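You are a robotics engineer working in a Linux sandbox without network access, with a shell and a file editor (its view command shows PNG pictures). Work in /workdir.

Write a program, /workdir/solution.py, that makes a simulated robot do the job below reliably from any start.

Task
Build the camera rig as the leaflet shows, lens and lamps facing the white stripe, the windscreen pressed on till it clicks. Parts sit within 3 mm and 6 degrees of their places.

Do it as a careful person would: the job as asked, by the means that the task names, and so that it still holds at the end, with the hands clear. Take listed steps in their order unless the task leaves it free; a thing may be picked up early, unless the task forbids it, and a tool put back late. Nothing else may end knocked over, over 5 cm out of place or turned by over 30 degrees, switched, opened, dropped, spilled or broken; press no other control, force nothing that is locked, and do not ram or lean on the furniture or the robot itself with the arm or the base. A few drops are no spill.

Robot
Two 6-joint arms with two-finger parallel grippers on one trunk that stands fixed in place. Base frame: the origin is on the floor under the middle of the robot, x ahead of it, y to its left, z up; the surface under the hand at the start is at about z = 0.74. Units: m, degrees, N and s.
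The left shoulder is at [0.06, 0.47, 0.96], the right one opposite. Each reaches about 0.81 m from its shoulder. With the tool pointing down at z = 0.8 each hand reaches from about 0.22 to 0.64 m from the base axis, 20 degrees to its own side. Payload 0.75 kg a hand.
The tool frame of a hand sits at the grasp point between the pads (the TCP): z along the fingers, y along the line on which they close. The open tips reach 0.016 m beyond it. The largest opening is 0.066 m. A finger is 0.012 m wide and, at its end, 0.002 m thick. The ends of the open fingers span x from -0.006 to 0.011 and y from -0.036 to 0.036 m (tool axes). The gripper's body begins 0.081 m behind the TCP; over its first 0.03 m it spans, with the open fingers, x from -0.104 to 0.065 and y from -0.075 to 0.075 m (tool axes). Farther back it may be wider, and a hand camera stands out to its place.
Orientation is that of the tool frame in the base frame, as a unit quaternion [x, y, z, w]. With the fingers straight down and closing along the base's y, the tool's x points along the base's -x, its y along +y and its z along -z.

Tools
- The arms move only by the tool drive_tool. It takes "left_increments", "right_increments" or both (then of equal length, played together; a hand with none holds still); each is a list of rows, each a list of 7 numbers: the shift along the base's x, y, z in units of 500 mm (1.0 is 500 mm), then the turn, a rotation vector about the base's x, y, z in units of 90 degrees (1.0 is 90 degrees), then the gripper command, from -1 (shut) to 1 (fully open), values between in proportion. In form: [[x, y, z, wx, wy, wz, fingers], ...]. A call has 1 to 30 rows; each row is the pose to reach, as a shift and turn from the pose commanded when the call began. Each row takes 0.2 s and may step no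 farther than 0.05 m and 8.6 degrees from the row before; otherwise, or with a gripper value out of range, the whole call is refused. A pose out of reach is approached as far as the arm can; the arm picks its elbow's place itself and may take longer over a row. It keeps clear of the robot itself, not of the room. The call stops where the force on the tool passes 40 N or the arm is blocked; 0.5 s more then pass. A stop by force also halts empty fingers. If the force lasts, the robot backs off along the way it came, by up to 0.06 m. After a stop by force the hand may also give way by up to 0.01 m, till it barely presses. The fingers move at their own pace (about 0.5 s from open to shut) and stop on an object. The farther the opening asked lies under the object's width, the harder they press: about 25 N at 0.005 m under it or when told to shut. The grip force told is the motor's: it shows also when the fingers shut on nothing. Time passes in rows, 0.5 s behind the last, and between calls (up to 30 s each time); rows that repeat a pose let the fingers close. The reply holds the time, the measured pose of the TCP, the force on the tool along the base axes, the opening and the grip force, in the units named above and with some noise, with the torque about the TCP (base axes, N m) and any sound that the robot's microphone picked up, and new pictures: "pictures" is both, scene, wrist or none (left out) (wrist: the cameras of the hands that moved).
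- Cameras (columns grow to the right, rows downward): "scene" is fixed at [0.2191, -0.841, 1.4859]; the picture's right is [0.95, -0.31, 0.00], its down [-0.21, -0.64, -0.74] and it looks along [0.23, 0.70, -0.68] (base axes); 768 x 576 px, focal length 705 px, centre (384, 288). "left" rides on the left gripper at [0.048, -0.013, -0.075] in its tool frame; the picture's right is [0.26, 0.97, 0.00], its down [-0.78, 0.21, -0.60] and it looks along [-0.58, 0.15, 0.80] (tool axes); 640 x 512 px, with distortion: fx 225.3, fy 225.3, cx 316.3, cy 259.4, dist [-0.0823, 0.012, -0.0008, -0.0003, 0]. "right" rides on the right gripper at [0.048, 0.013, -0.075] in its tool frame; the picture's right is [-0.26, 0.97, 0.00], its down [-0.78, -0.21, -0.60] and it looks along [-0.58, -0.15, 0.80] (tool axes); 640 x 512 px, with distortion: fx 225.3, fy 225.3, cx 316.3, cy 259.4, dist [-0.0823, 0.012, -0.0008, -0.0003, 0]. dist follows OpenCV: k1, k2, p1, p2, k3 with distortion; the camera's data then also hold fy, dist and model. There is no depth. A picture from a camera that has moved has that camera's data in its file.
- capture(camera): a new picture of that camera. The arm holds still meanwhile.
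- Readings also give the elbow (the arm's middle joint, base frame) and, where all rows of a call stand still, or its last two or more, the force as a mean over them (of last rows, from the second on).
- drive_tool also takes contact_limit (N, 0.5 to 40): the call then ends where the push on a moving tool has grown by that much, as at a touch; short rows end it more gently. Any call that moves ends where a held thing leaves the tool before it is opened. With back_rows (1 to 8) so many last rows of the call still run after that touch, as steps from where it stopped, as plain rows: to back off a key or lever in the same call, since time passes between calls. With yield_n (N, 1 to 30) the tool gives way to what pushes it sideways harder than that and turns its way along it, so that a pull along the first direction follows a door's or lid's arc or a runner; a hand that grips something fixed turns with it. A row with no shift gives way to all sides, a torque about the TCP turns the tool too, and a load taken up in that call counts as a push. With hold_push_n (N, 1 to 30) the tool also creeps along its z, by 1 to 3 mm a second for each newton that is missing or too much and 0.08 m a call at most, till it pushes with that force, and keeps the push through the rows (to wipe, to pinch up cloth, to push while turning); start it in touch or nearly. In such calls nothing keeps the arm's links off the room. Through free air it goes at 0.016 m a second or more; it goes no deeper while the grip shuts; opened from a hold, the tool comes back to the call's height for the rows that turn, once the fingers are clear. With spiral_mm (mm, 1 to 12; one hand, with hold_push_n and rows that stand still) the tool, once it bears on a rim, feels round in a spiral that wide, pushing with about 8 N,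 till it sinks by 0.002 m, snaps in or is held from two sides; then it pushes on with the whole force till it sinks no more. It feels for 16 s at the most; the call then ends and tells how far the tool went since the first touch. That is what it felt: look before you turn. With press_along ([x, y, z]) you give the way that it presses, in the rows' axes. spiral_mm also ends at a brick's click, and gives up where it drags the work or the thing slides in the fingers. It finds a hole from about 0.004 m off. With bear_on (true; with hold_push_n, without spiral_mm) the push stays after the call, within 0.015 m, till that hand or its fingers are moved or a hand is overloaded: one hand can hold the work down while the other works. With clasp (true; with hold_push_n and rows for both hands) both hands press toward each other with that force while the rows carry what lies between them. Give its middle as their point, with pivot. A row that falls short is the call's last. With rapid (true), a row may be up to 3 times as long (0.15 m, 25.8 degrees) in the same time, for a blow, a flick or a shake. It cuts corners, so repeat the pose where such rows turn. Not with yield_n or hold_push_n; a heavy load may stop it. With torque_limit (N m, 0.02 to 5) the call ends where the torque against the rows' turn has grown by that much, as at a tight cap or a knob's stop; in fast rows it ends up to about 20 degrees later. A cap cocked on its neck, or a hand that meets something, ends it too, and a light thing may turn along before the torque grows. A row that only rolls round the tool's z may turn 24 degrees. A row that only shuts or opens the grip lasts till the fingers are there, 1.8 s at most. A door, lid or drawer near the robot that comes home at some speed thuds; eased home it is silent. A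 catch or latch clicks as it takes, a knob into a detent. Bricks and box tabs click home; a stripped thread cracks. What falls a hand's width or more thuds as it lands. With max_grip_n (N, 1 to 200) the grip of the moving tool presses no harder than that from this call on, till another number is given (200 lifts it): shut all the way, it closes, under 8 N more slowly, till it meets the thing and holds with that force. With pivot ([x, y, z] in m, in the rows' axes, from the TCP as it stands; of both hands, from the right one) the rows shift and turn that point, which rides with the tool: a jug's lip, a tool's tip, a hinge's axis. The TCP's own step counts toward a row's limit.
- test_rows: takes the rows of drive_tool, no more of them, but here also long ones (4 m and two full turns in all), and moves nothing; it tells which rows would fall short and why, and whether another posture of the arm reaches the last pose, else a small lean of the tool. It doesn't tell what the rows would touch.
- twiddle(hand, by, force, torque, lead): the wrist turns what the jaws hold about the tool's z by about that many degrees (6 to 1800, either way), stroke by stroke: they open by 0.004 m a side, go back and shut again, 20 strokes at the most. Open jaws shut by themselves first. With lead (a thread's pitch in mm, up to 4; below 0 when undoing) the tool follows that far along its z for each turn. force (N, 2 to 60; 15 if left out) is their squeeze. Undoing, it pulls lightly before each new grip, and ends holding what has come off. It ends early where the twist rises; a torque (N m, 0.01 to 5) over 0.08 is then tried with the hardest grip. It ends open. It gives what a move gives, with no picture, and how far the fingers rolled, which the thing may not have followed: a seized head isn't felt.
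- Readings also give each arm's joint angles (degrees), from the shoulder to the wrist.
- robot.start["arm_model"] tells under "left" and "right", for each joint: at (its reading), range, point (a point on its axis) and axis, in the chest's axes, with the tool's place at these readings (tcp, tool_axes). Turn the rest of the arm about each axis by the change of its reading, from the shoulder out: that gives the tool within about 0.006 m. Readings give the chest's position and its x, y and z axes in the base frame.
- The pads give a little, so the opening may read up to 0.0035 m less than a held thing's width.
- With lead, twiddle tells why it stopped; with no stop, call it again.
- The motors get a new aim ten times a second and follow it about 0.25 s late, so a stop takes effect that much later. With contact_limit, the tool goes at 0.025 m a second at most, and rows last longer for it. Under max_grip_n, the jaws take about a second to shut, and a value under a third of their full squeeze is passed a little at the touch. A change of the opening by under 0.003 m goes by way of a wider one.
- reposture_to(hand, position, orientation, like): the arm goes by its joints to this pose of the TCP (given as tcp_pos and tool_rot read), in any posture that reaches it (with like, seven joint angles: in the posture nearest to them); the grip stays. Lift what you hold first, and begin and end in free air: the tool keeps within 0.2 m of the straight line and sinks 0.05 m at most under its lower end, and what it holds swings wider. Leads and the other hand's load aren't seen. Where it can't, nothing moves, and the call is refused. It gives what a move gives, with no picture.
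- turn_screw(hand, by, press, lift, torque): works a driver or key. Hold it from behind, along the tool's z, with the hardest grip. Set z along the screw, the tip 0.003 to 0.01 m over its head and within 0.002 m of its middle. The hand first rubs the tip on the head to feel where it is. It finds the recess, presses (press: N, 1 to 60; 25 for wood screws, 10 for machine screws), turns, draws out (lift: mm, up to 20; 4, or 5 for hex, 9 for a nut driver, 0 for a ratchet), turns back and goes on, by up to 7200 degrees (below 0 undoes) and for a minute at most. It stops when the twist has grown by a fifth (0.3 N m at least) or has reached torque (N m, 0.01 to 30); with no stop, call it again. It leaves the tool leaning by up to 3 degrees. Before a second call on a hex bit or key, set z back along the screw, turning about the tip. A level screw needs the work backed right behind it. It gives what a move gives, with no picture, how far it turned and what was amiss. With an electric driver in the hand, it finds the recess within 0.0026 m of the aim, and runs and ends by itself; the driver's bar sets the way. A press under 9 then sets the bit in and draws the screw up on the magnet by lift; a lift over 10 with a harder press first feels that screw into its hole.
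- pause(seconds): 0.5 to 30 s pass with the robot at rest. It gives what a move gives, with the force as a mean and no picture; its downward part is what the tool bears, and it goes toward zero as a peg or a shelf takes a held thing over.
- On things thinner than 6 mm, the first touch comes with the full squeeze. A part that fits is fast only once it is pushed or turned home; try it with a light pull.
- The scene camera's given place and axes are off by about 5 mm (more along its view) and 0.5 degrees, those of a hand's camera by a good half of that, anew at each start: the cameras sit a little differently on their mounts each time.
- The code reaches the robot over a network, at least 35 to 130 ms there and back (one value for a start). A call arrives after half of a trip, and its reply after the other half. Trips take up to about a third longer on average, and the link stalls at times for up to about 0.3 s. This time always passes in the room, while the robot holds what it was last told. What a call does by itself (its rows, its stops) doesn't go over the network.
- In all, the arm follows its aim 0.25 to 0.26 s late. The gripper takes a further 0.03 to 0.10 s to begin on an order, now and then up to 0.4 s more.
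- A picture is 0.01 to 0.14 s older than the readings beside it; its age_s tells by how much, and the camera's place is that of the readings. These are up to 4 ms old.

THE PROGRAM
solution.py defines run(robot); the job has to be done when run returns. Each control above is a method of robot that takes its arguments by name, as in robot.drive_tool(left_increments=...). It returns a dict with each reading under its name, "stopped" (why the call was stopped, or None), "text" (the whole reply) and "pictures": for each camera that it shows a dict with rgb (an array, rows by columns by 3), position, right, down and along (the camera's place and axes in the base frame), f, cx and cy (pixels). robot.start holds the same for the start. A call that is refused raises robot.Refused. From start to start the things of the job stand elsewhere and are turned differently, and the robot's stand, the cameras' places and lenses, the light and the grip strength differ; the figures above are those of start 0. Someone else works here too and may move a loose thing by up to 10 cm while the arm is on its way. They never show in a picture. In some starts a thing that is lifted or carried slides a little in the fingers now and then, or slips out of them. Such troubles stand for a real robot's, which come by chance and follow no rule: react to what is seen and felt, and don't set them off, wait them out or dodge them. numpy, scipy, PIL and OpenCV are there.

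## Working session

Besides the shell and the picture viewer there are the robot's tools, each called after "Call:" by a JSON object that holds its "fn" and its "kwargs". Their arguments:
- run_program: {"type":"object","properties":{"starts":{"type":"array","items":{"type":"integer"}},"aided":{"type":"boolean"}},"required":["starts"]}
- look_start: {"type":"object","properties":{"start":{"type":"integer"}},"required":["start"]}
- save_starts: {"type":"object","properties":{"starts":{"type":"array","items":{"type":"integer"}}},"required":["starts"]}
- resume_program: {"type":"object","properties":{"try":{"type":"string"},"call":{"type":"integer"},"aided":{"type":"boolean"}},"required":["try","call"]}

Start 0 reads:
clock: 0.0
left_tcp_pos: [0.3291, 0.1277, 0.9836]
left_tool_rot: [0.002, 1.0, 0.006, -0.005]
left_ft_force: [-0.5, 0.6, -0.1]
left_wrist_torque: [-0.03, 0.04, -0.02]
left_width: 0.0662
left_finger_force: 0.1
left_joint angles: [51.8, 16.5, 0.0, 82.6, 0.0, 81.8, 51.5]
left_elbow: [0.1464, 0.358, 1.2334]
right_tcp_pos: [0.2618, -0.1208, 1.0834]
right_tool_rot: [-0.003, 1.0, -0.006, -0.005]
right_ft_force: [0.2, 0.5, 0.1]
right_wrist_torque: [0.0, -0.04, 0.04]
right_width: 0.0659
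right_finger_force: 0.1
right_joint angles: [59.9, 9.5, 0.0, 73.4, 0.2, 98.0, 59.6]
right_elbow: [0.1155, -0.3726, 1.2452]
chest position: [0.0, -0.0, 0.9599]
chest axes: [[1.0, 0.0, 0.0], [0.0, 1.0, 0.0], [0.0, 0.0, 1.0]]
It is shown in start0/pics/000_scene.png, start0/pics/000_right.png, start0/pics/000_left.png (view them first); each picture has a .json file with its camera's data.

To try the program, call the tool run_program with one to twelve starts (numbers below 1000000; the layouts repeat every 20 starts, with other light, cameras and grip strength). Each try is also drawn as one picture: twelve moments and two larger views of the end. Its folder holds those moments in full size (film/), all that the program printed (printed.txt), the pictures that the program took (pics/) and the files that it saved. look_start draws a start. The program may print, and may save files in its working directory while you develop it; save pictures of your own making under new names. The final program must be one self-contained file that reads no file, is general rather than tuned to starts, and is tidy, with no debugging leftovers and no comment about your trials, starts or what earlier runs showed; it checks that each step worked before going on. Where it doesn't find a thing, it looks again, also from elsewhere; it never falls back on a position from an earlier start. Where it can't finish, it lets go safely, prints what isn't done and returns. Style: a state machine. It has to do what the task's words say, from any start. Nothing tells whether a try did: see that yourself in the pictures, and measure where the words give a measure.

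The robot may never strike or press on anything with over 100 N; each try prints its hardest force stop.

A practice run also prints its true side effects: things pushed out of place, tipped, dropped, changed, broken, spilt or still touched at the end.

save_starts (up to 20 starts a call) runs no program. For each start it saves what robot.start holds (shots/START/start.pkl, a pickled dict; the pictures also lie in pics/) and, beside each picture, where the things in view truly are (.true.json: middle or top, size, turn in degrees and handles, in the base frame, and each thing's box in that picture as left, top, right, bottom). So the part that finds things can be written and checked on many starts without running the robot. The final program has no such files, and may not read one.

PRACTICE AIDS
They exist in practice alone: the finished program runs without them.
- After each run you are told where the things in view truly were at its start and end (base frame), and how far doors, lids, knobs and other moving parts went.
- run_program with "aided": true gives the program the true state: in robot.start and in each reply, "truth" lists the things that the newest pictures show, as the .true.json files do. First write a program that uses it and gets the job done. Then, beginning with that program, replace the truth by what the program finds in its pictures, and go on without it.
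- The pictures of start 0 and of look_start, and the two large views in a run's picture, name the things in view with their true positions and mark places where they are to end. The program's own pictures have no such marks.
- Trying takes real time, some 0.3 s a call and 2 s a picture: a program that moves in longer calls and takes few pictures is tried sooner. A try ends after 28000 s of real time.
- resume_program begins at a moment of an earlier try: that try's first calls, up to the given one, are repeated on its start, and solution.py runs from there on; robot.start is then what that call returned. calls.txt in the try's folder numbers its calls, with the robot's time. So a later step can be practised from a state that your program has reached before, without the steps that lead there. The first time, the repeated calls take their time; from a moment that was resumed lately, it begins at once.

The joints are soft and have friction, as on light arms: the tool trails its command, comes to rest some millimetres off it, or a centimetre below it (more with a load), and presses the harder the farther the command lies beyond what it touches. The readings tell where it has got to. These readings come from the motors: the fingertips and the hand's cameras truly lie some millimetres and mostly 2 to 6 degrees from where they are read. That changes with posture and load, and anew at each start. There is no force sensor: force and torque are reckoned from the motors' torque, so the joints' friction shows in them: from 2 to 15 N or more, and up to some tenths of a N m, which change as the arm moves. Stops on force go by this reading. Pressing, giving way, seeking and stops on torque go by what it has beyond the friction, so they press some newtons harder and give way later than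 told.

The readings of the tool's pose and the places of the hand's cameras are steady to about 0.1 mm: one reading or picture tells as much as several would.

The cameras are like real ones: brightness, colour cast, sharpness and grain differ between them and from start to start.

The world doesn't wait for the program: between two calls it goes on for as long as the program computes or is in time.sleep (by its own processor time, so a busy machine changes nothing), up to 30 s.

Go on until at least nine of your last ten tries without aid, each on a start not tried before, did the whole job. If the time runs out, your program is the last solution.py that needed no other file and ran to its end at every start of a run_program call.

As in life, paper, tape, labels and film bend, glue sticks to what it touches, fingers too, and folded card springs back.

```bash
cd /workdir; ls -laR . | head -60; cat start0/pics/*.json; nproc; free -g; python3 -c "import cv2, scipy, numpy; print(cv2.__version__, scipy.__version__, numpy.__version__)"; pip list 2>/dev/null
```

```text
.:
total 16
drwxr-xr-x  4 agent agent 4096 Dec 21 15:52 .
drwxr-xr-x 22 root  root  4096 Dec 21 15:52 ..
drwxr-xr-x  2 agent agent 4096 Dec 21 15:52 pics
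drwxr-xr-x  3 agent agent 4096 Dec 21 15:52 start0

./pics:
total 8
drwxr-xr-x 2 agent agent 4096 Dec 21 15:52 .
drwxr-xr-x 4 agent agent 4096 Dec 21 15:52 ..

./start0:
total 12
drwxr-xr-x 3 agent agent 4096 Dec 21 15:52 .
drwxr-xr-x 4 agent agent 4096 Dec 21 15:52 ..
drwxr-xr-x 2 agent agent 4096 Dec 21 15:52 pics

./start0/pics:
total 1364
drwxr-xr-x 2 agent agent   4096 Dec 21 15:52 .
drwxr-xr-x 3 agent agent   4096 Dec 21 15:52 ..
-rw-r--r-- 1 agent agent    277 Jan  1  1970 000_left.json
-rw-r--r-- 1 agent agent 395913 Jan  1  1970 000_left.png
-rw-r--r-- 1 agent agent    277 Jan  1  1970 000_right.json
-rw-r--r-- 1 agent agent 404736 Jan  1  1970 000_right.png
-rw-r--r-- 1 agent agent    198 Jan  1  1970 000_scene.json
-rw-r--r-- 1 agent agent 569554 Jan  1  1970 000_scene.png
{"position": [0.2813, 0.1148, 1.0586], "right": [-0.2519, 0.9677, 0.0151], "down": [0.7815, 0.1942, 0.5929], "along": [0.5708, 0.1611, -0.8051], "f": 225.3, "cx": 316.3, "cy": 259.4, "fy": 225.3, "dist": [-0.0823, 0.012, -0.0008, -0.0003, 0], "model": "radial", "age_s": 0.041}{"position": [0.2136, -0.107, 1.1589], "right": [0.2508, 0.968, -0.0124], "down": [0.7819, -0.1951, 0.5922], "along": [0.5708, -0.1582, -0.8057], "f": 225.3, "cx": 316.3, "cy": 259.4, "fy": 225.3, "dist": [-0.0823, 0.012, -0.0008, -0.0003, 0], "model": "radial", "age_s": 0.04}{"position": [0.2191, -0.841, 1.4859], "right": [0.9519, -0.3064, 0.0], "down": [-0.2072, -0.6439, -0.7365], "along": [0.2256, 0.7011, -0.6764], "f": 704.7, "cx": 384.0, "cy": 288.0, "age_s": 0.071}2
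               total        used        free      shared  buff/cache   available
Mem:               3           0           3           0           0           3
Swap:              0           0           0
4.12.0 1.16.1 2.3.5
```

View /workdir/start0/pics/000_scene.png

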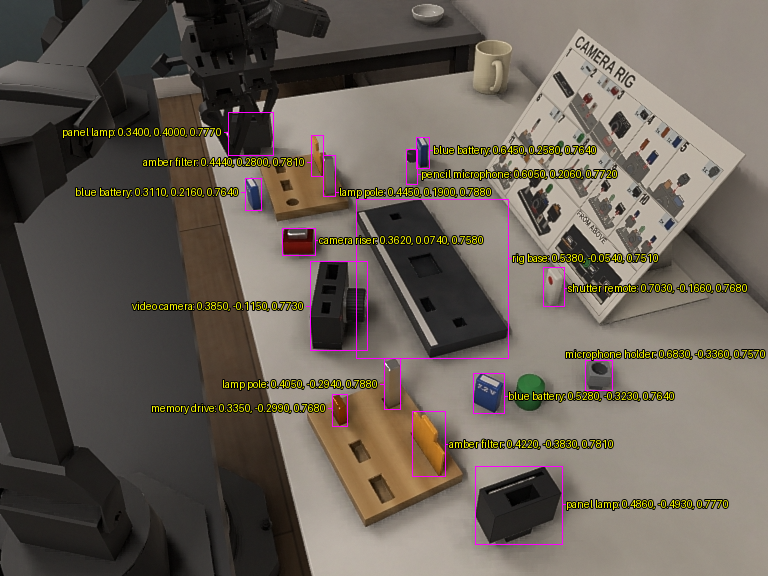

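View /workdir/start0/pics/000_left.png

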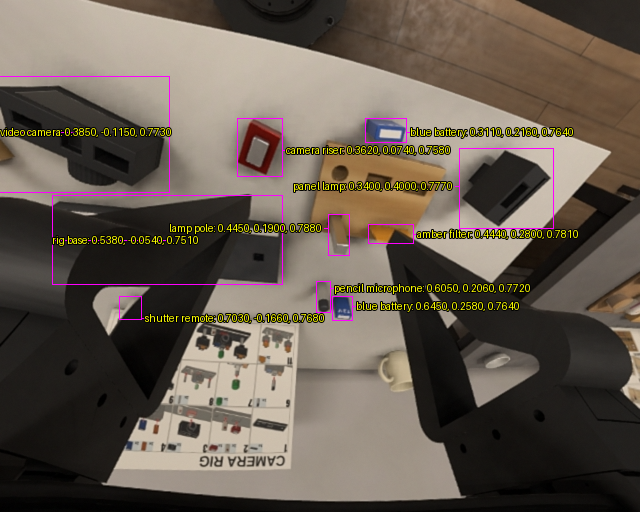

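View /workdir/start0/pics/000_right.png

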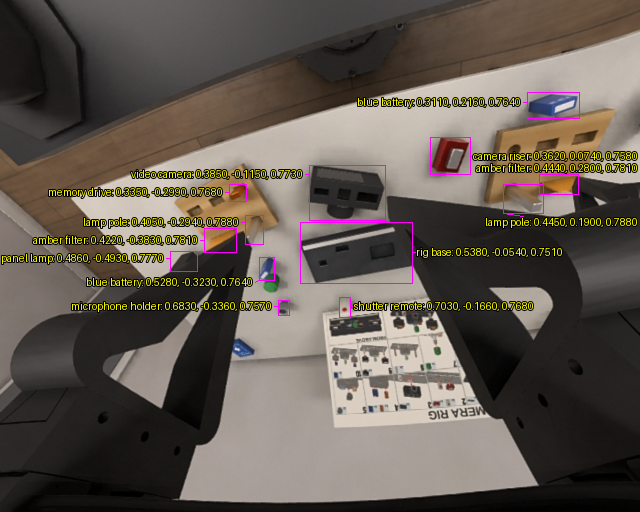

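Call:
{"fn": "save_starts", "kwargs": {"starts": [0,1,2,3,4,5,6,7,8,9,10,11,12,13,14,15,16,17,18,19]}}

```text
shots/0: start.pkl, pics/000_scene.true.json, pics/000_right.true.json, pics/000_left.true.json
shots/1: start.pkl, pics/000_scene.true.json, pics/000_right.true.json, pics/000_left.true.json
shots/2: start.pkl, pics/000_scene.true.json, pics/000_right.true.json, pics/000_left.true.json
shots/3: start.pkl, pics/000_scene.true.json, pics/000_right.true.json, pics/000_left.true.json
shots/4: start.pkl, pics/000_scene.true.json, pics/000_right.true.json, pics/000_left.true.json
shots/5: start.pkl, pics/000_scene.true.json, pics/000_right.true.json, pics/000_left.true.json
shots/6: start.pkl, pics/000_scene.true.json, pics/000_right.true.json, pics/000_left.true.json
shots/7: start.pkl, pics/000_scene.true.json, pics/000_right.true.json, pics/000_left.true.json
shots/8: start.pkl, pics/000_scene.true.json, pics/000_right.true.json, pics/000_left.true.json
shots/9: start.pkl, pics/000_scene.true.json, pics/000_right.true.json, pics/000_left.true.json
shots/10: start.pkl, pics/000_scene.true.json, pics/000_right.true.json, pics/000_left.true.json
shots/11: start.pkl, pics/000_scene.true.json, pics/000_right.true.json, pics/000_left.true.json
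shots/12: start.pkl, pics/000_scene.true.json, pics/000_right.true.json, pics/000_left.true.json
shots/13: start.pkl, pics/000_scene.true.json, pics/000_right.true.json, pics/000_left.true.json
shots/14: start.pkl, pics/000_scene.true.json, pics/000_right.true.json, pics/000_left.true.json
shots/15: start.pkl, pics/000_scene.true.json, pics/000_right.true.json, pics/000_left.true.json
shots/16: start.pkl, pics/000_scene.true.json, pics/000_right.true.json, pics/000_left.true.json
shots/17: start.pkl, pics/000_scene.true.json, pics/000_right.true.json, pics/000_left.true.json
shots/18: start.pkl, pics/000_scene.true.json, pics/000_right.true.json, pics/000_left.true.json
shots/19: start.pkl, pics/000_scene.true.json, pics/000_right.true.json, pics/000_left.true.json
```

Call:
{"fn": "look_start", "kwargs": {"start": 1}}

```text
clock: 0.0
left_tcp_pos: [0.3523, 0.2243, 1.0419]
left_tool_rot: [0.001, 1.0, 0.005, -0.005]
left_ft_force: [0.5, 0.5, -0.1]
left_wrist_torque: [0.02, 0.03, 0.01]
left_width: 0.0658
left_finger_force: 0.0
left_joint angles: [40.1, 4.9, 0.0, 87.4, 0.0, 88.5, 39.9]
left_elbow: [0.1255, 0.4148, 1.2572]
right_tcp_pos: [0.3477, -0.0531, 0.989]
right_tool_rot: [-0.003, 1.0, -0.008, -0.005]
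right_ft_force: [-0.5, -0.4, 0.1]
right_wrist_torque: [0.02, 0.01, -0.02]
right_width: 0.0658
right_finger_force: 0.1
right_joint angles: [55.4, 32.2, 0.0, 56.5, 0.0, 92.4, 55.1]
right_elbow: [0.1812, -0.2965, 1.1828]
chest position: [0.0, -0.0001, 0.96]
chest axes: [[1.0, 0.0, 0.0], [0.0, 1.0, 0.0], [0.0, 0.0, 1.0]]
pictures: runs/002_start1/pics/000_scene.png, runs/002_start1/pics/000_right.png, runs/002_start1/pics/000_left.png
```

```bash
cd /workdir; ls -R shots/0 runs; cat shots/0/pics/000_scene.true.json; echo; python3 -c "
import pickle
d=pickle.load(open('shots/0/start.pkl','rb'))
for k,v in d.items():
    if k=='pictures':
        for c,p in v.items(): print(c,{a:(b if a!='rgb' else b.shape) for a,b in p.items()})
    else: print(k,repr(v))
"
```

```text
runs:
002_start1

runs/002_start1:
pics

runs/002_start1/pics:
000_left.json
000_left.png
000_right.json
000_right.png
000_scene.json
000_scene.png

shots/0:
pics
start.pkl

shots/0/pics:
000_left.json
000_left.png
000_left.true.json
000_right.json
000_right.png
000_right.true.json
000_scene.json
000_scene.png
000_scene.true.json
{"time_s": 0.0, "things": [{"name": "rig base", "centre": [0.538, -0.054, 0.751], "size": [0.34, 0.12, 0.022], "yaw": -88.0, "tilt": 0, "foot_top_z": [0.74, 0.762], "box": [356, 199, 508, 358]}, {"name": "camera riser", "centre": [0.362, 0.074, 0.758], "size": [0.05, 0.038, 0.036], "yaw": 164.0, "tilt": 0, "foot_top_z": [0.74, 0.776], "box": [282, 228, 315, 255]}, {"name": "video camera", "centre": [0.385, -0.115, 0.773], "size": [0.118, 0.072, 0.066], "yaw": 69.0, "tilt": 0, "foot_top_z": [0.74, 0.806], "box": [310, 261, 367, 350]}, {"name": "blue battery", "centre": [0.311, 0.216, 0.764], "size": [0.033, 0.015, 0.048], "yaw": -81.0, "tilt": 0, "foot_top_z": [0.74, 0.788], "box": [245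, 178, 261, 210]}, {"name": "memory drive", "centre": [0.335, -0.299, 0.768], "size": [0.022, 0.01, 0.044], "yaw": -80.0, "tilt": 0, "foot_top_z": [0.746, 0.79], "box": [332, 394, 347, 426]}, {"name": "microphone holder", "centre": [0.683, -0.336, 0.757], "size": [0.028, 0.028, 0.034], "yaw": -114.0, "tilt": 0, "foot_top_z": [0.74, 0.774], "box": [585, 360, 612, 390]}, {"name": "pencil microphone", "centre": [0.605, 0.206, 0.772], "size": [0.02, 0.02, 0.064], "yaw": -59.0, "tilt": 0, "foot_top_z": [0.74, 0.804], "box": [406, 149, 417, 184]}, {"name": "shutter remote", "centre": [0.703, -0.166, 0.768], "size": [0.028, 0.014, 0.056], "yaw": 91.0, "tilt": 0, "foot_top_z": [0.74, 0.796], "box": [543, 267, 564, 306]}, {"name": "lamp pole", "centre": [0.445, 0.19, 0.788], "size": [0.016, 0.016, 0.085], "yaw": -90.0, "tilt": 0, "foot_top_z": [0.746, 0.831], "box": [323, 155, 335, 196]}, {"name": "panel lamp", "centre": [0.34, 0.4, 0.777], "size": [0.08, 0.036, 0.074], "yaw": 164.0, "tilt": 0, "foot_top_z": [0.74, 0.814], "box": [228, 112, 273, 155]}, {"name": "amber filter", "centre": [0.444, 0.28, 0.781], "size": [0.068, 0.006, 0.07], "yaw": -90.0, "tilt": 2, "foot_top_z": [0.746, 0.816], "box": [311, 135, 323, 176]}, {"name": "blue battery", "centre": [0.645, 0.258, 0.764], "size": [0.033, 0.015, 0.048], "yaw": 87.0, "tilt": 0, "foot_top_z": [0.74, 0.788], "box": [416, 137, 429, 168]}, {"name": "lamp pole", "centre": [0.405, -0.294, 0.788], "size": [0.016, 0.016, 0.085], "yaw": -80.0, "tilt": 0, "foot_top_z": [0.746, 0.831], "box": [384, 358, 400, 409]}, {"name": "panel lamp", "centre": [0.486, -0.493, 0.777], "size": [0.08, 0.036, 0.074], "yaw": -176.0, "tilt": 0, "foot_top_z": [0.74, 0.814], "box": [475, 466, 562, 544]}, {"name": "amber filter", "centre": [0.422, -0.383, 0.781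], "size": [0.068, 0.006, 0.07], "yaw": -80.0, "tilt": 2, "foot_top_z": [0.746, 0.816], "box": [412, 411, 445, 476]}, {"name": "blue battery", "centre": [0.528, -0.323, 0.764], "size": [0.033, 0.015, 0.048], "yaw": -51.0, "tilt": 0, "foot_top_z": [0.74, 0.788], "box": [473, 373, 504, 413]}]}
stopped None
text 'clock: 0.0\nleft_tcp_pos: [0.3291, 0.1277, 0.9836]\nleft_tool_rot: [0.002, 1.0, 0.006, -0.005]\nleft_ft_force: [-0.5, 0.6, -0.1]\nleft_wrist_torque: [-0.03, 0.04, -0.02]\nleft_width: 0.0662\nleft_finger_force: 0.1\nleft_joint angles: [51.8, 16.5, 0.0, 82.6, 0.0, 81.8, 51.5]\nleft_elbow: [0.1464, 0.358, 1.2334]\nright_tcp_pos: [0.2618, -0.1208, 1.0834]\nright_tool_rot: [-0.003, 1.0, -0.006, -0.005]\nright_ft_force: [0.2, 0.5, 0.1]\nright_wrist_torque: [0.0, -0.04, 0.04]\nright_width: 0.0659\nright_finger_force: 0.1\nright_joint angles: [59.9, 9.5, 0.0, 73.4, 0.2, 98.0, 59.6]\nright_elbow: [0.1155, -0.3726, 1.2452]\nchest position: [0.0, -0.0, 0.9599]\nchest axes: [[1.0, 0.0, 0.0], [0.0, 1.0, 0.0], [0.0, 0.0, 1.0]]'
clock 0.0
left_tcp_pos [0.3291, 0.1277, 0.9836]
left_tool_rot [0.002, 1.0, 0.006, -0.005]
left_ft_force [-0.5, 0.6, -0.1]
left_wrist_torque [-0.03, 0.04, -0.02]
left_width 0.0662
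left_finger_force 0.1
left_joint angles [51.8, 16.5, 0.0, 82.6, 0.0, 81.8, 51.5]
left_elbow [0.1464, 0.358, 1.2334]
right_tcp_pos [0.2618, -0.1208, 1.0834]
right_tool_rot [-0.003, 1.0, -0.006, -0.005]
right_ft_force [0.2, 0.5, 0.1]
right_wrist_torque [0.0, -0.04, 0.04]
right_width 0.0659
right_finger_force 0.1
right_joint angles [59.9, 9.5, 0.0, 73.4, 0.2, 98.0, 59.6]
right_elbow [0.1155, -0.3726, 1.2452]
chest position [0.0, -0.0, 0.9599]
chest axes [[1.0, 0.0, 0.0], [0.0, 1.0, 0.0], [0.0, 0.0, 1.0]]
scene {'position': array([ 0.2191, -0.841 ,  1.4859]), 'right': array([ 0.9519, -0.3064,  0.    ]), 'down': array([-0.2072, -0.6439, -0.7365]), 'along': array([ 0.2256,  0.7011, -0.6764]), 'f': 704.7, 'cx': 384.0, 'cy': 288.0, 'age_s': 0.071, 'rgb': (576, 768, 3)}
right {'position': array([ 0.2136, -0.107 ,  1.1589]), 'right': array([ 0.2508,  0.968 , -0.0124]), 'down': array([ 0.7819, -0.1951,  0.5922]), 'along': array([ 0.5708, -0.1582, -0.8057]), 'f': 225.3, 'cx': 316.3, 'cy': 259.4, 'fy': 225.3, 'dist': array([-0.0823,  0.012 , -0.0008, -0.0003,  0.    ]), 'model': 'radial', 'age_s': 0.04, 'rgb': (512, 640, 3)}
left {'position': array([0.2813, 0.1148, 1.0586]), 'right': array([-0.2519,  0.9677,  0.0151]), 'down': array([0.7815, 0.1942, 0.5929]), 'along': array([ 0.5708,  0.1611, -0.8051]), 'f': 225.3, 'cx': 316.3, 'cy': 259.4, 'fy': 225.3, 'dist': array([-0.0823,  0.012 , -0.0008, -0.0003,  0.    ]), 'model': 'radial', 'age_s': 0.041, 'rgb': (512, 640, 3)}
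arm_model {'left': {'at': [51.82, 16.48, 0.0, 82.63, 0.04, 81.8, 51.53], 'range': [[-175.0, 175.0], [-104.0, 70.0], [0.0, 0.0], [2.0, 178.0], [-175.0, 175.0], [-105.0, 126.0], [-175.0, 175.0]], 'point': [[0.06, 0.47, -0.048], [0.06, 0.47, 0.0], [0.06, 0.47, 0.0], [0.1479, 0.3582, 0.2708], [0.27, 0.203, 0.2391], [0.331, 0.1254, 0.2233], [0.3299, 0.1266, 0.1186]], 'axis': [[0.0, 0.0, -1.0], [0.7861, 0.6181, 0.0], [0.0, 0.0, 0.0], [0.7861, 0.6181, 0.0], [-0.6103, 0.7762, 0.1583], [0.786, 0.6182, -0.0008], [0.0104, -0.012, 0.9999]], 'slides': [False, False, False, False, False, False, False], 'tcp': [0.329, 0.1278, 0.0236], 'tool_axes': [[-0.9999, 0.0041, 0.0097], [0.0042, 0.9999, 0.012], [-0.0096, 0.012, -0.9999]]}, 'right': {'at': [59.93, 9.53, 0.0, 73.36, 0.18, 97.99, 59.59], 'range': [[-175.0, 175.0], [-104.0, 70.0], [0.0, 0.0], [2.0, 178.0], [-175.0, 175.0], [-105.0, 126.0], [-175.0, 175.0]], 'point': [[0.06, -0.47, -0.0481], [0.06, -0.47, 0.0], [0.06, -0.47, 0.0], [0.1143, -0.3762, 0.286], [0.2138, -0.2045, 0.3108], [0.2635, -0.1186, 0.3232], [0.2624, -0.1198, 0.2184]], 'axis': [[0.0, 0.0, 1.0], [-0.8654, 0.5011, 0.0], [0.0, 0.0, 0.0], [-0.8654, 0.5011, 0.0], [0.4973, 0.8587, 0.1238], [-0.8656, 0.5008, 0.0032], [-0.0105, -0.0117, -0.9999]], 'slides': [False, False, False, False, False, False, False], 'tcp': [0.2615, -0.1209, 0.1234], 'tool_axes': [[-0.9999, -0.0054, 0.0097], [-0.0055, 0.9999, -0.0117], [-0.0097, -0.0117, -0.9999]]}}
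```

View /workdir/runs/002_start1/pics/000_scene.png

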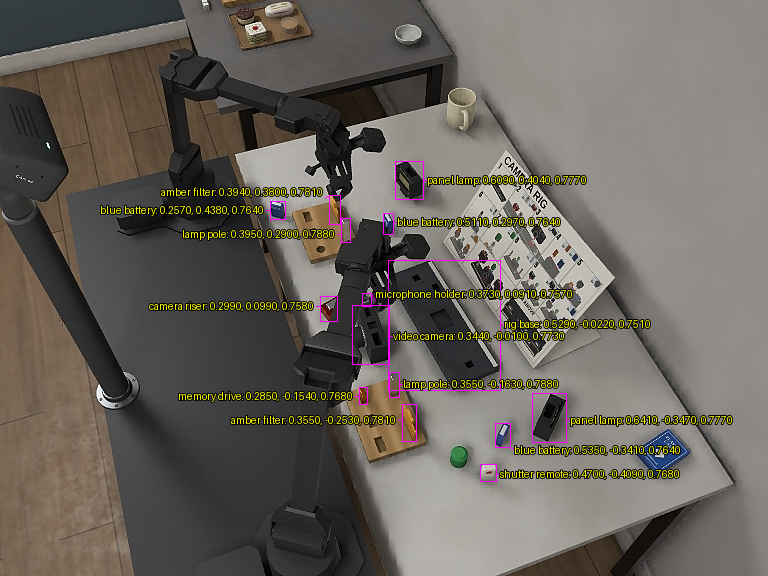

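```bash
cd /workdir; mkdir -p v; cat > mont.py <<'E'
import sys,cv2,numpy as np
def mont(ims,cols,out=None,scale=1):
    ims=[cv2.imread(i) if isinstance(i,str) else i for i in ims]
    if scale!=1: ims=[cv2.resize(i,None,fx=scale,fy=scale,interpolation=cv2.INTER_AREA if scale<1 else cv2.INTER_CUBIC) for i in ims]
    h=max(i.shape[0] for i in ims); w=max(i.shape[1] for i in ims)
    rows=(len(ims)+cols-1)//cols
    M=np.zeros((h*rows,w*cols,3),np.uint8)
    for k,i in enumerate(ims):
        if i.ndim==2: i=cv2.cvtColor(i,cv2.COLOR_GRAY2BGR)
        M[k//cols*h:k//cols*h+i.shape[0],k%cols*w:k%cols*w+i.shape[1]]=i
    if out: cv2.imwrite(out,M)
    return M
if __name__=='__main__':
    mont(sys.argv[4:],int(sys.argv[2]),sys.argv[1],float(sys.argv[3]))
E
python3 mont.py v/a.png 2 1 shots/{2,3,4,5}/pics/000_scene.png
python3 mont.py v/b.png 4 0.62 shots/{6,7,8,9,10,11,12,13,14,15,16,17}/pics/000_scene.png
python3 - <<'E'
import json,pickle
for s in range(20):
    d=pickle.load(open(f'shots/{s}/start.pkl','rb'))
    c=d['pictures']['scene']
    print(s,c['position'],c['along'],c['f'],d['left_tcp_pos'],d['right_tcp_pos'],d['arm_model']['left']['point'][1],d['chest position'],d['pictures']['left']['f'],d['pictures']['right']['f'])
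E
```

```text
0 [ 0.2191 -0.841   1.4859] [ 0.2256  0.7011 -0.6764] 704.7 [0.3291, 0.1277, 0.9836] [0.2618, -0.1208, 1.0834] [0.06, 0.47, 0.0] [0.0, -0.0, 0.9599] 225.3 225.3
1 [ 0.0179 -0.9459  2.3321] [ 0.2007  0.5505 -0.8104] 791.3 [0.3523, 0.2243, 1.0419] [0.3477, -0.0531, 0.989] [0.06, 0.47, 0.0] [0.0, -0.0001, 0.96] 225.3 225.3
2 [-0.038  -0.7493  1.9172] [ 0.3754  0.4644 -0.8021] 791.3 [0.3354, 0.1087, 0.9765] [0.3519, -0.2246, 1.042] [0.06, 0.47, 0.0] [0.0, -0.0, 0.96] 225.3 225.3
3 [0.0962 0.5214 1.7342] [ 0.199  -0.4251 -0.883 ] 523.8 [0.3312, 0.1221, 1.0229] [0.3253, -0.1366, 1.0586] [0.06, 0.47, 0.0] [-0.0, -0.0, 0.96] 225.3 225.3
4 [-0.2186  0.8388  2.2727] [ 0.3345 -0.4746 -0.8142] 791.3 [0.3378, 0.1007, 1.016] [0.4776, -0.3184, 0.9815] [0.06, 0.47, 0.0] [0.0, -0.0, 0.9601] 225.3 225.3
5 [-0.6478  0.9349  1.9326] [ 0.5733 -0.5368 -0.619 ] 791.3 [0.413, 0.3984, 1.0102] [0.3519, -0.0108, 0.9545] [0.06, 0.47, 0.0] [0.0, 0.0001, 0.9601] 225.3 225.3
6 [-0.4958 -0.921   1.9428] [ 0.5462  0.5549 -0.6275] 791.3 [0.4026, 0.2739, 1.0409] [0.2782, -0.0737, 1.0599] [0.06, 0.47, 0.0] [0.0001, 0.0001, 0.96] 225.3 225.3
7 [ 0.1869 -0.7403  1.3638] [ 0.3223  0.76   -0.5644] 677.0 [0.3541, 0.2216, 1.0199] [0.337, -0.101, 1.0219] [0.06, 0.47, 0.0] [0.0001, -0.0, 0.96] 225.3 225.3
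8 [-0.4541 -0.9536  1.8645] [ 0.5199  0.6207 -0.5869] 791.3 [0.4094, 0.3798, 1.0681] [0.3522, -0.0052, 0.9533] [0.06, 0.47, 0.0] [0.0001, -0.0001, 0.9601] 225.3 225.3
9 [ 0.2027 -0.6158  1.6091] [ 0.1579  0.5601 -0.8133] 525.1 [0.3782, 0.1765, 0.999] [0.2717, -0.0972, 1.0625] [0.06, 0.47, 0.0] [-0.0, -0.0, 0.9602] 225.3 225.3
10 [0.1855 1.1003 1.6137] [ 0.2596 -0.7414 -0.6188] 791.3 [0.3065, 0.1755, 1.0652] [0.3459, -0.0645, 1.0151] [0.06, 0.47, 0.0] [-0.0001, -0.0001, 0.9601] 225.3 225.3
11 [ 0.0824 -0.8689  1.2896] [ 0.3518  0.7739 -0.5266] 619.8 [0.3279, 0.1299, 1.0575] [0.323, -0.1419, 1.0544] [0.06, 0.47, 0.0] [-0.0001, -0.0001, 0.96] 225.3 225.3
12 [0.4537 0.6937 1.5414] [-0.0831 -0.6409 -0.7631] 603.7 [0.314, 0.1615, 1.0459] [0.3317, -0.1194, 1.0288] [0.06, 0.47, 0.0] [0.0, 0.0001, 0.9599] 225.3 225.3
13 [-0.0358 -0.6184  1.981 ] [ 0.3039  0.5001 -0.8109] 791.3 [0.3244, 0.1379, 1.014] [0.3316, -0.119, 0.9785] [0.06, 0.47, 0.0] [-0.0, 0.0001, 0.9601] 225.3 225.3
14 [ 0.1162 -0.059   1.8372] [ 0.2114  0.0428 -0.9765] 701.2 [0.3892, 0.2521, 1.0574] [0.2754, -0.0846, 1.061] [0.06, 0.47, 0.0] [-0.0001, 0.0001, 0.96] 225.3 225.3
15 [-0.0263  0.4014  2.0585] [ 0.2873 -0.254  -0.9236] 791.3 [0.3346, 0.2513, 1.0683] [0.2858, -0.0386, 1.0439] [0.06, 0.47, 0.0] [-0.0, -0.0001, 0.96] 225.3 225.3
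16 [ 0.0945 -0.7384  1.4795] [ 0.399   0.6328 -0.6636] 613.7 [0.3281, 0.1317, 1.0456] [0.2647, -0.1161, 1.0762] [0.06, 0.47, 0.0] [0.0001, -0.0001, 0.96] 225.3 225.3
17 [-0.2502  0.6237  1.7519] [ 0.487  -0.5107 -0.7085] 791.3 [0.3484, 0.0514, 1.0159] [0.3577, -0.2146, 1.0556] [0.06, 0.47, 0.0] [0.0001, -0.0, 0.9601] 225.3 225.3
18 [-0.2197  0.389   1.4312] [ 0.6791 -0.4177 -0.6036] 642.0 [0.371, 0.2588, 0.9968] [0.3356, -0.1061, 1.0216] [0.06, 0.47, 0.0] [-0.0, -0.0001, 0.96] 225.3 225.3
19 [-0.3174 -0.9333  2.0893] [ 0.4633  0.5445 -0.6992] 791.3 [0.3176, 0.1563, 1.0768] [0.3459, -0.0683, 1.0014] [0.06, 0.47, 0.0] [-0.0002, 0.0, 0.9601] 225.3 225.3
```

View /workdir/v/a.png

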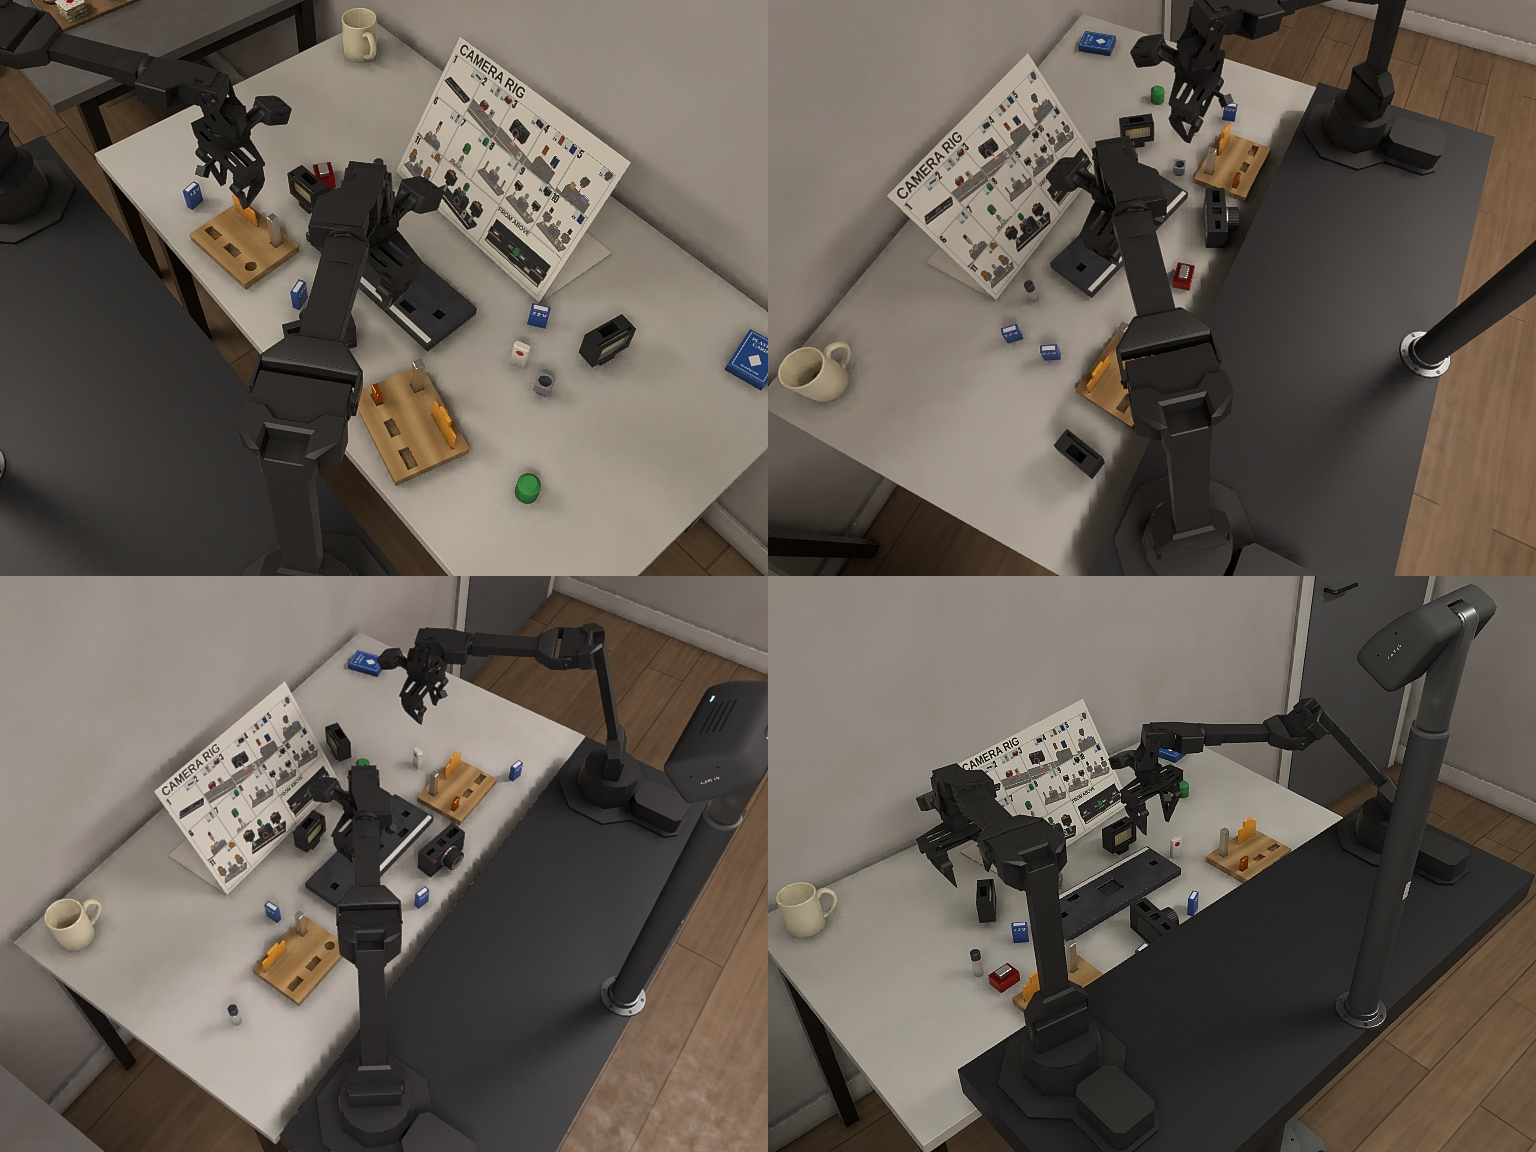

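View /workdir/v/b.png

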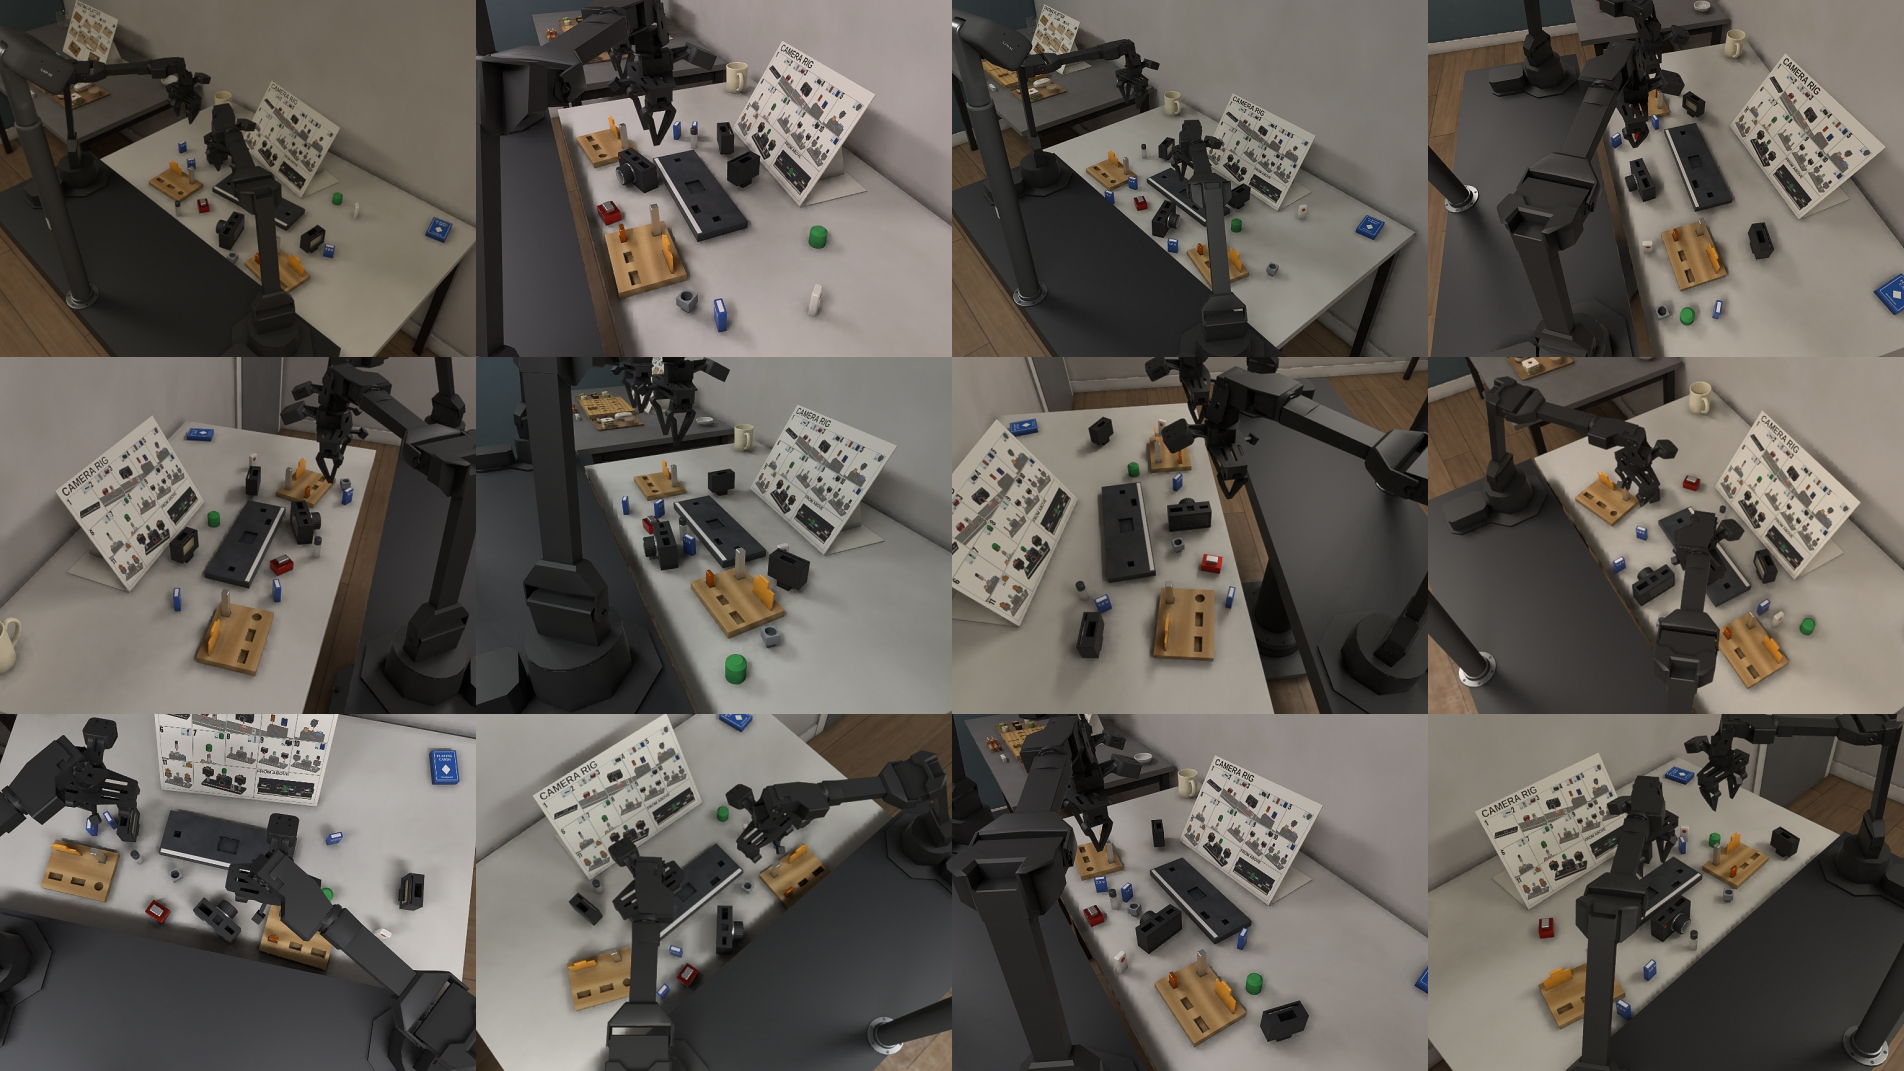

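```bash
cd /workdir; python3 - <<'E'
import json,pickle,collections,numpy as np
allt=collections.defaultdict(list)
for s in range(20):
    T={}
    for c in ['scene','left','right']:
        for t in json.load(open(f'shots/{s}/pics/000_{c}.true.json'))['things']:
            T[(t['name'],tuple(t['centre']))]=t
    for k,t in T.items(): allt[k[0]].append((s,t))
for n,l in allt.items():
    C=np.array([t['centre'] for s,t in l])
    print(n,len(l),set(tuple(t['size']) for s,t in l),set(tuple(t['foot_top_z']) for s,t in l),C.min(0),C.max(0), set(k for s,t in l for k in t)-{'name','centre','size','yaw','tilt','foot_top_z','box'})
    if n in('rig base','video camera','camera riser','panel lamp','memory drive','microphone holder','pencil microphone','shutter remote'):print('   ',' '.join(f"{s}:({t['centre'][0]*1000:.0f},{t['centre'][1]*1000:.0f},{t['yaw']:.0f})" for s,t in l))
E
```

```text
rig base 20 {(0.34, 0.12, 0.022)} {(0.74, 0.762)} [ 0.42  -0.056  0.751] [0.538 0.15  0.751] set()
    0:(538,-54,-88) 1:(529,-22,95) 2:(528,-49,-88) 3:(445,-56,-103) 4:(446,-52,-93) 5:(429,51,90) 6:(506,5,-83) 7:(470,50,-90) 8:(470,150,-90) 9:(482,5,-90) 10:(520,100,-90) 11:(459,-49,-90) 12:(536,-8,-86) 13:(478,38,87) 14:(456,36,-91) 15:(420,100,-90) 16:(533,-54,-89) 17:(470,-50,-90) 18:(470,0,-90) 19:(520,0,-90)
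camera riser 20 {(0.05, 0.038, 0.036)} {(0.74, 0.776)} [ 0.236 -0.044  0.758] [0.605 0.386 0.758] set()
    0:(362,74,164) 1:(299,99,-165) 2:(584,226,-116) 3:(269,-4,101) 4:(308,82,-11) 5:(368,386,-86) 6:(341,121,59) 7:(255,40,101) 8:(309,219,-110) 9:(335,195,-97) 10:(405,171,-130) 11:(304,31,96) 12:(320,146,161) 13:(605,292,-54) 14:(252,173,-112) 15:(236,250,-76) 16:(254,26,-89) 17:(580,223,143) 18:(355,-44,-101) 19:(420,-14,-84)
video camera 20 {(0.118, 0.072, 0.066)} {(0.74, 0.806)} [ 0.249 -0.167  0.773] [0.385 0.157 0.773] set()
    0:(385,-115,69) 1:(344,-10,-94) 2:(346,-79,159) 3:(249,-167,-65) 4:(289,-134,-99) 5:(254,61,-6) 6:(308,-45,-159) 7:(341,157,-73) 8:(315,64,30) 9:(280,-29,-84) 10:(383,-7,-65) 11:(281,-106,-100) 12:(360,-22,1) 13:(291,25,-176) 14:(270,13,62) 15:(250,85,-43) 16:(371,-113,-166) 17:(337,-23,-86) 18:(272,-122,-90) 19:(345,-29,-94)
blue battery 60 {(0.033, 0.015, 0.048)} {(0.74, 0.773), (0.74, 0.788)} [ 0.215 -0.488  0.756] [0.665 0.449 0.764] set()
memory drive 20 {(0.022, 0.01, 0.044)} {(0.746, 0.79)} [ 0.224 -0.299  0.768] [ 0.416 -0.063  0.768] set()
    0:(335,-299,-80) 1:(285,-154,-91) 2:(345,-243,-104) 3:(259,-282,-91) 4:(352,-275,-91) 5:(271,-229,-88) 6:(286,-209,-97) 7:(264,-63,-92) 8:(305,-114,-103) 9:(339,-235,-88) 10:(416,-154,-102) 11:(341,-277,-87) 12:(356,-269,-91) 13:(384,-220,-91) 14:(242,-123,-94) 15:(224,-116,-94) 16:(325,-282,-90) 17:(345,-283,-87) 18:(336,-228,-95) 19:(370,-220,-89)
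microphone holder 20 {(0.028, 0.028, 0.034)} {(0.74, 0.774)} [ 0.238 -0.465  0.757] [0.683 0.15  0.757] set()
    0:(683,-336,-114) 1:(373,91,-179) 2:(574,-400,26) 3:(398,-268,-72) 4:(584,-146,-112) 5:(534,125,-45) 6:(238,-141,7) 7:(332,-272,123) 8:(426,-314,-164) 9:(249,-420,4) 10:(317,-256,-65) 11:(379,-465,169) 12:(401,80,-167) 13:(255,-97,-141) 14:(351,150,-45) 15:(314,-42,15) 16:(355,-18,-144) 17:(302,-206,-52) 18:(250,1,-128) 19:(501,-226,-87)
pencil microphone 19 {(0.02, 0.02, 0.064)} {(0.74, 0.804)} [ 0.254 -0.053  0.772] [0.665 0.472 0.772] set()
    0:(605,206,-59) 1:(428,243,138) 2:(665,148,-84) 3:(535,174,120) 4:(424,457,62) 5:(424,412,-52) 6:(254,157,-80) 7:(548,265,24) 8:(508,472,-76) 10:(331,93,-104) 11:(364,-53,-18) 12:(641,200,-48) 13:(606,119,-117) 14:(374,254,-4) 15:(592,278,169) 16:(320,38,13) 17:(256,-6,-177) 18:(608,151,169) 19:(398,119,80)
shutter remote 20 {(0.028, 0.014, 0.056)} {(0.74, 0.796)} [ 0.249 -0.454  0.768] [ 0.709 -0.064  0.768] set()
    0:(703,-166,91) 1:(470,-409,-15) 2:(581,-336,-66) 3:(422,-406,-26) 4:(514,-352,153) 5:(430,-161,75) 6:(702,-293,-142) 7:(538,-366,41) 8:(709,-198,154) 9:(257,-248,-13) 10:(633,-281,-115) 11:(537,-260,175) 12:(398,-454,148) 13:(524,-258,-177) 14:(309,-384,72) 15:(446,-160,166) 16:(249,-171,-155) 17:(576,-322,34) 18:(253,-260,-162) 19:(619,-64,-83)
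lamp pole 40 {(0.016, 0.016, 0.085)} {(0.746, 0.831)} [ 0.29  -0.294  0.788] [0.483 0.402 0.788] set()
panel lamp 40 {(0.08, 0.036, 0.074)} {(0.74, 0.814)} [ 0.283 -0.493  0.777] [0.704 0.419 0.777] set()
    0:(340,400,164) 0:(486,-493,-176) 1:(609,404,-80) 1:(641,-347,41) 2:(520,187,-87) 2:(704,-415,-8) 3:(283,419,-11) 3:(532,-312,-144) 4:(584,4,-87) 4:(703,-267,152) 5:(558,297,-35) 5:(542,-78,-89) 6:(564,288,162) 6:(467,-282,-5) 7:(622,208,75) 7:(599,43,-161) 8:(583,413,26) 8:(585,-7,-178) 9:(554,245,-63) 9:(553,-322,82) 10:(659,213,-98) 10:(587,-145,99) 11:(577,157,-180) 11:(504,-332,114) 12:(613,322,82) 12:(609,-431,54) 13:(464,321,80) 13:(592,-112,-106) 14:(454,294,7) 14:(423,-434,-176) 15:(553,344,9) 15:(366,-326,-95) 16:(573,251,-114) 16:(457,-492,166) 17:(605,-143,28) 17:(308,-490,-7) 18:(617,378,159) 18:(552,-452,-145) 19:(679,393,25) 19:(612,-346,27)
amber filter 40 {(0.068, 0.006, 0.07)} {(0.746, 0.816)} [ 0.285 -0.383  0.781] [0.472 0.492 0.781] set()
green windscreen 1 {(0.036, 0.036, 0.04)} {(0.74, 0.78)} [ 0.306 -0.445  0.76 ] [ 0.306 -0.445  0.76 ] set()
```

```bash
cd /workdir; python3 - <<'E'
import json,pickle,collections,numpy as np
d=pickle.load(open('shots/0/start.pkl','rb'));c=d['pictures']['scene']
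def ray(u,v): 
    r=c['along']+(u-c['cx'])/c['f']*c['right']+(v-c['cy'])/c['f']*c['down'];return r
def hit(u,v,z):
    r=ray(u,v);return c['position']+r*(z-c['position'][2])/r[2]
print(hit(602,322,.74),hit(488,175,.74),hit(708,298,.74))
for z in (.95,1.0,1.05): print(z,hit(582,30,z),hit(740,150,z))
for s in range(20):
    for t in json.load(open(f'shots/{s}/pics/000_scene.true.json'))['things']+json.load(open(f'shots/{s}/pics/000_left.true.json'))['things']+json.load(open(f'shots/{s}/pics/000_right.true.json'))['things']:
        if t['tilt']>3: print(s,t)
E
cat > solution.py <<'E'
import numpy as np, pickle
from scipy.spatial.transform import Rotation as Rot
def run(robot):
    st=robot.start
    cmd={h:(np.array(st[h+'_tcp_pos']),Rot.from_quat(st[h+'_tool_rot'])) for h in('left','right')}
    D=Rot.from_quat([0,1,0,0])
    def go(h,p,R,g=1):
        p0,R0=cmd[h];p=np.array(p,float)
        rv=(R*R0.inv()).as_rotvec()
        n=int(max(np.linalg.norm(p-p0)/.04,np.degrees(np.linalg.norm(rv))/8))+1
        rows=[list((p-p0)*k/n/.5)+list(np.degrees(rv)*k/n/90)+[g] for k in range(1,n+1)]
        rows+=[rows[-1]]*2
        r=robot.drive_tool(**{h+'_increments':rows},pictures='wrist')
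        cmd[h]=(p,R)
        print(h,p,r['text'])
        return r
    go('left',[.35,.35,1.05],D)
    R=Rot.from_euler('y',-25,degrees=True)*D
    go('right',[.55,0,1.05],R)
    for z in (1.02,.95,.89):
        for y in (.1,0,-.1):
            go('right',[.70+(z-.89)*.5,y,z],R)
    go('right',[.55,-.2,1.05],D)
E
```

```text
[ 0.75351001 -0.23830729  0.74      ] [0.75258116 0.17321402 0.74      ] [ 0.93618232 -0.24253353  0.74      ]
0.95 [0.9686406  0.27985777 0.95      ] [ 0.97138831 -0.16388382  0.95      ]
1.0 [0.89870772 0.17528063 1.        ] [ 0.90119907 -0.22705943  1.        ]
1.05 [0.82877484 0.07070349 1.05      ] [ 0.83100982 -0.29023504  1.05      ]
18 {'name': 'blue battery', 'centre': [0.493, -0.211, 0.756], 'size': [0.033, 0.015, 0.048], 'yaw': -1.0, 'tilt': 90, 'foot_top_z': [0.74, 0.773], 'box': [446, 263, 469, 294]}
18 {'name': 'blue battery', 'centre': [0.493, -0.211, 0.756], 'size': [0.033, 0.015, 0.048], 'yaw': -1.0, 'tilt': 90, 'foot_top_z': [0.74, 0.773], 'box': [-11, 132, 6, 164]}
18 {'name': 'blue battery', 'centre': [0.493, -0.211, 0.756], 'size': [0.033, 0.015, 0.048], 'yaw': -1.0, 'tilt': 90, 'foot_top_z': [0.74, 0.773], 'box': [284, 239, 303, 271]}
```

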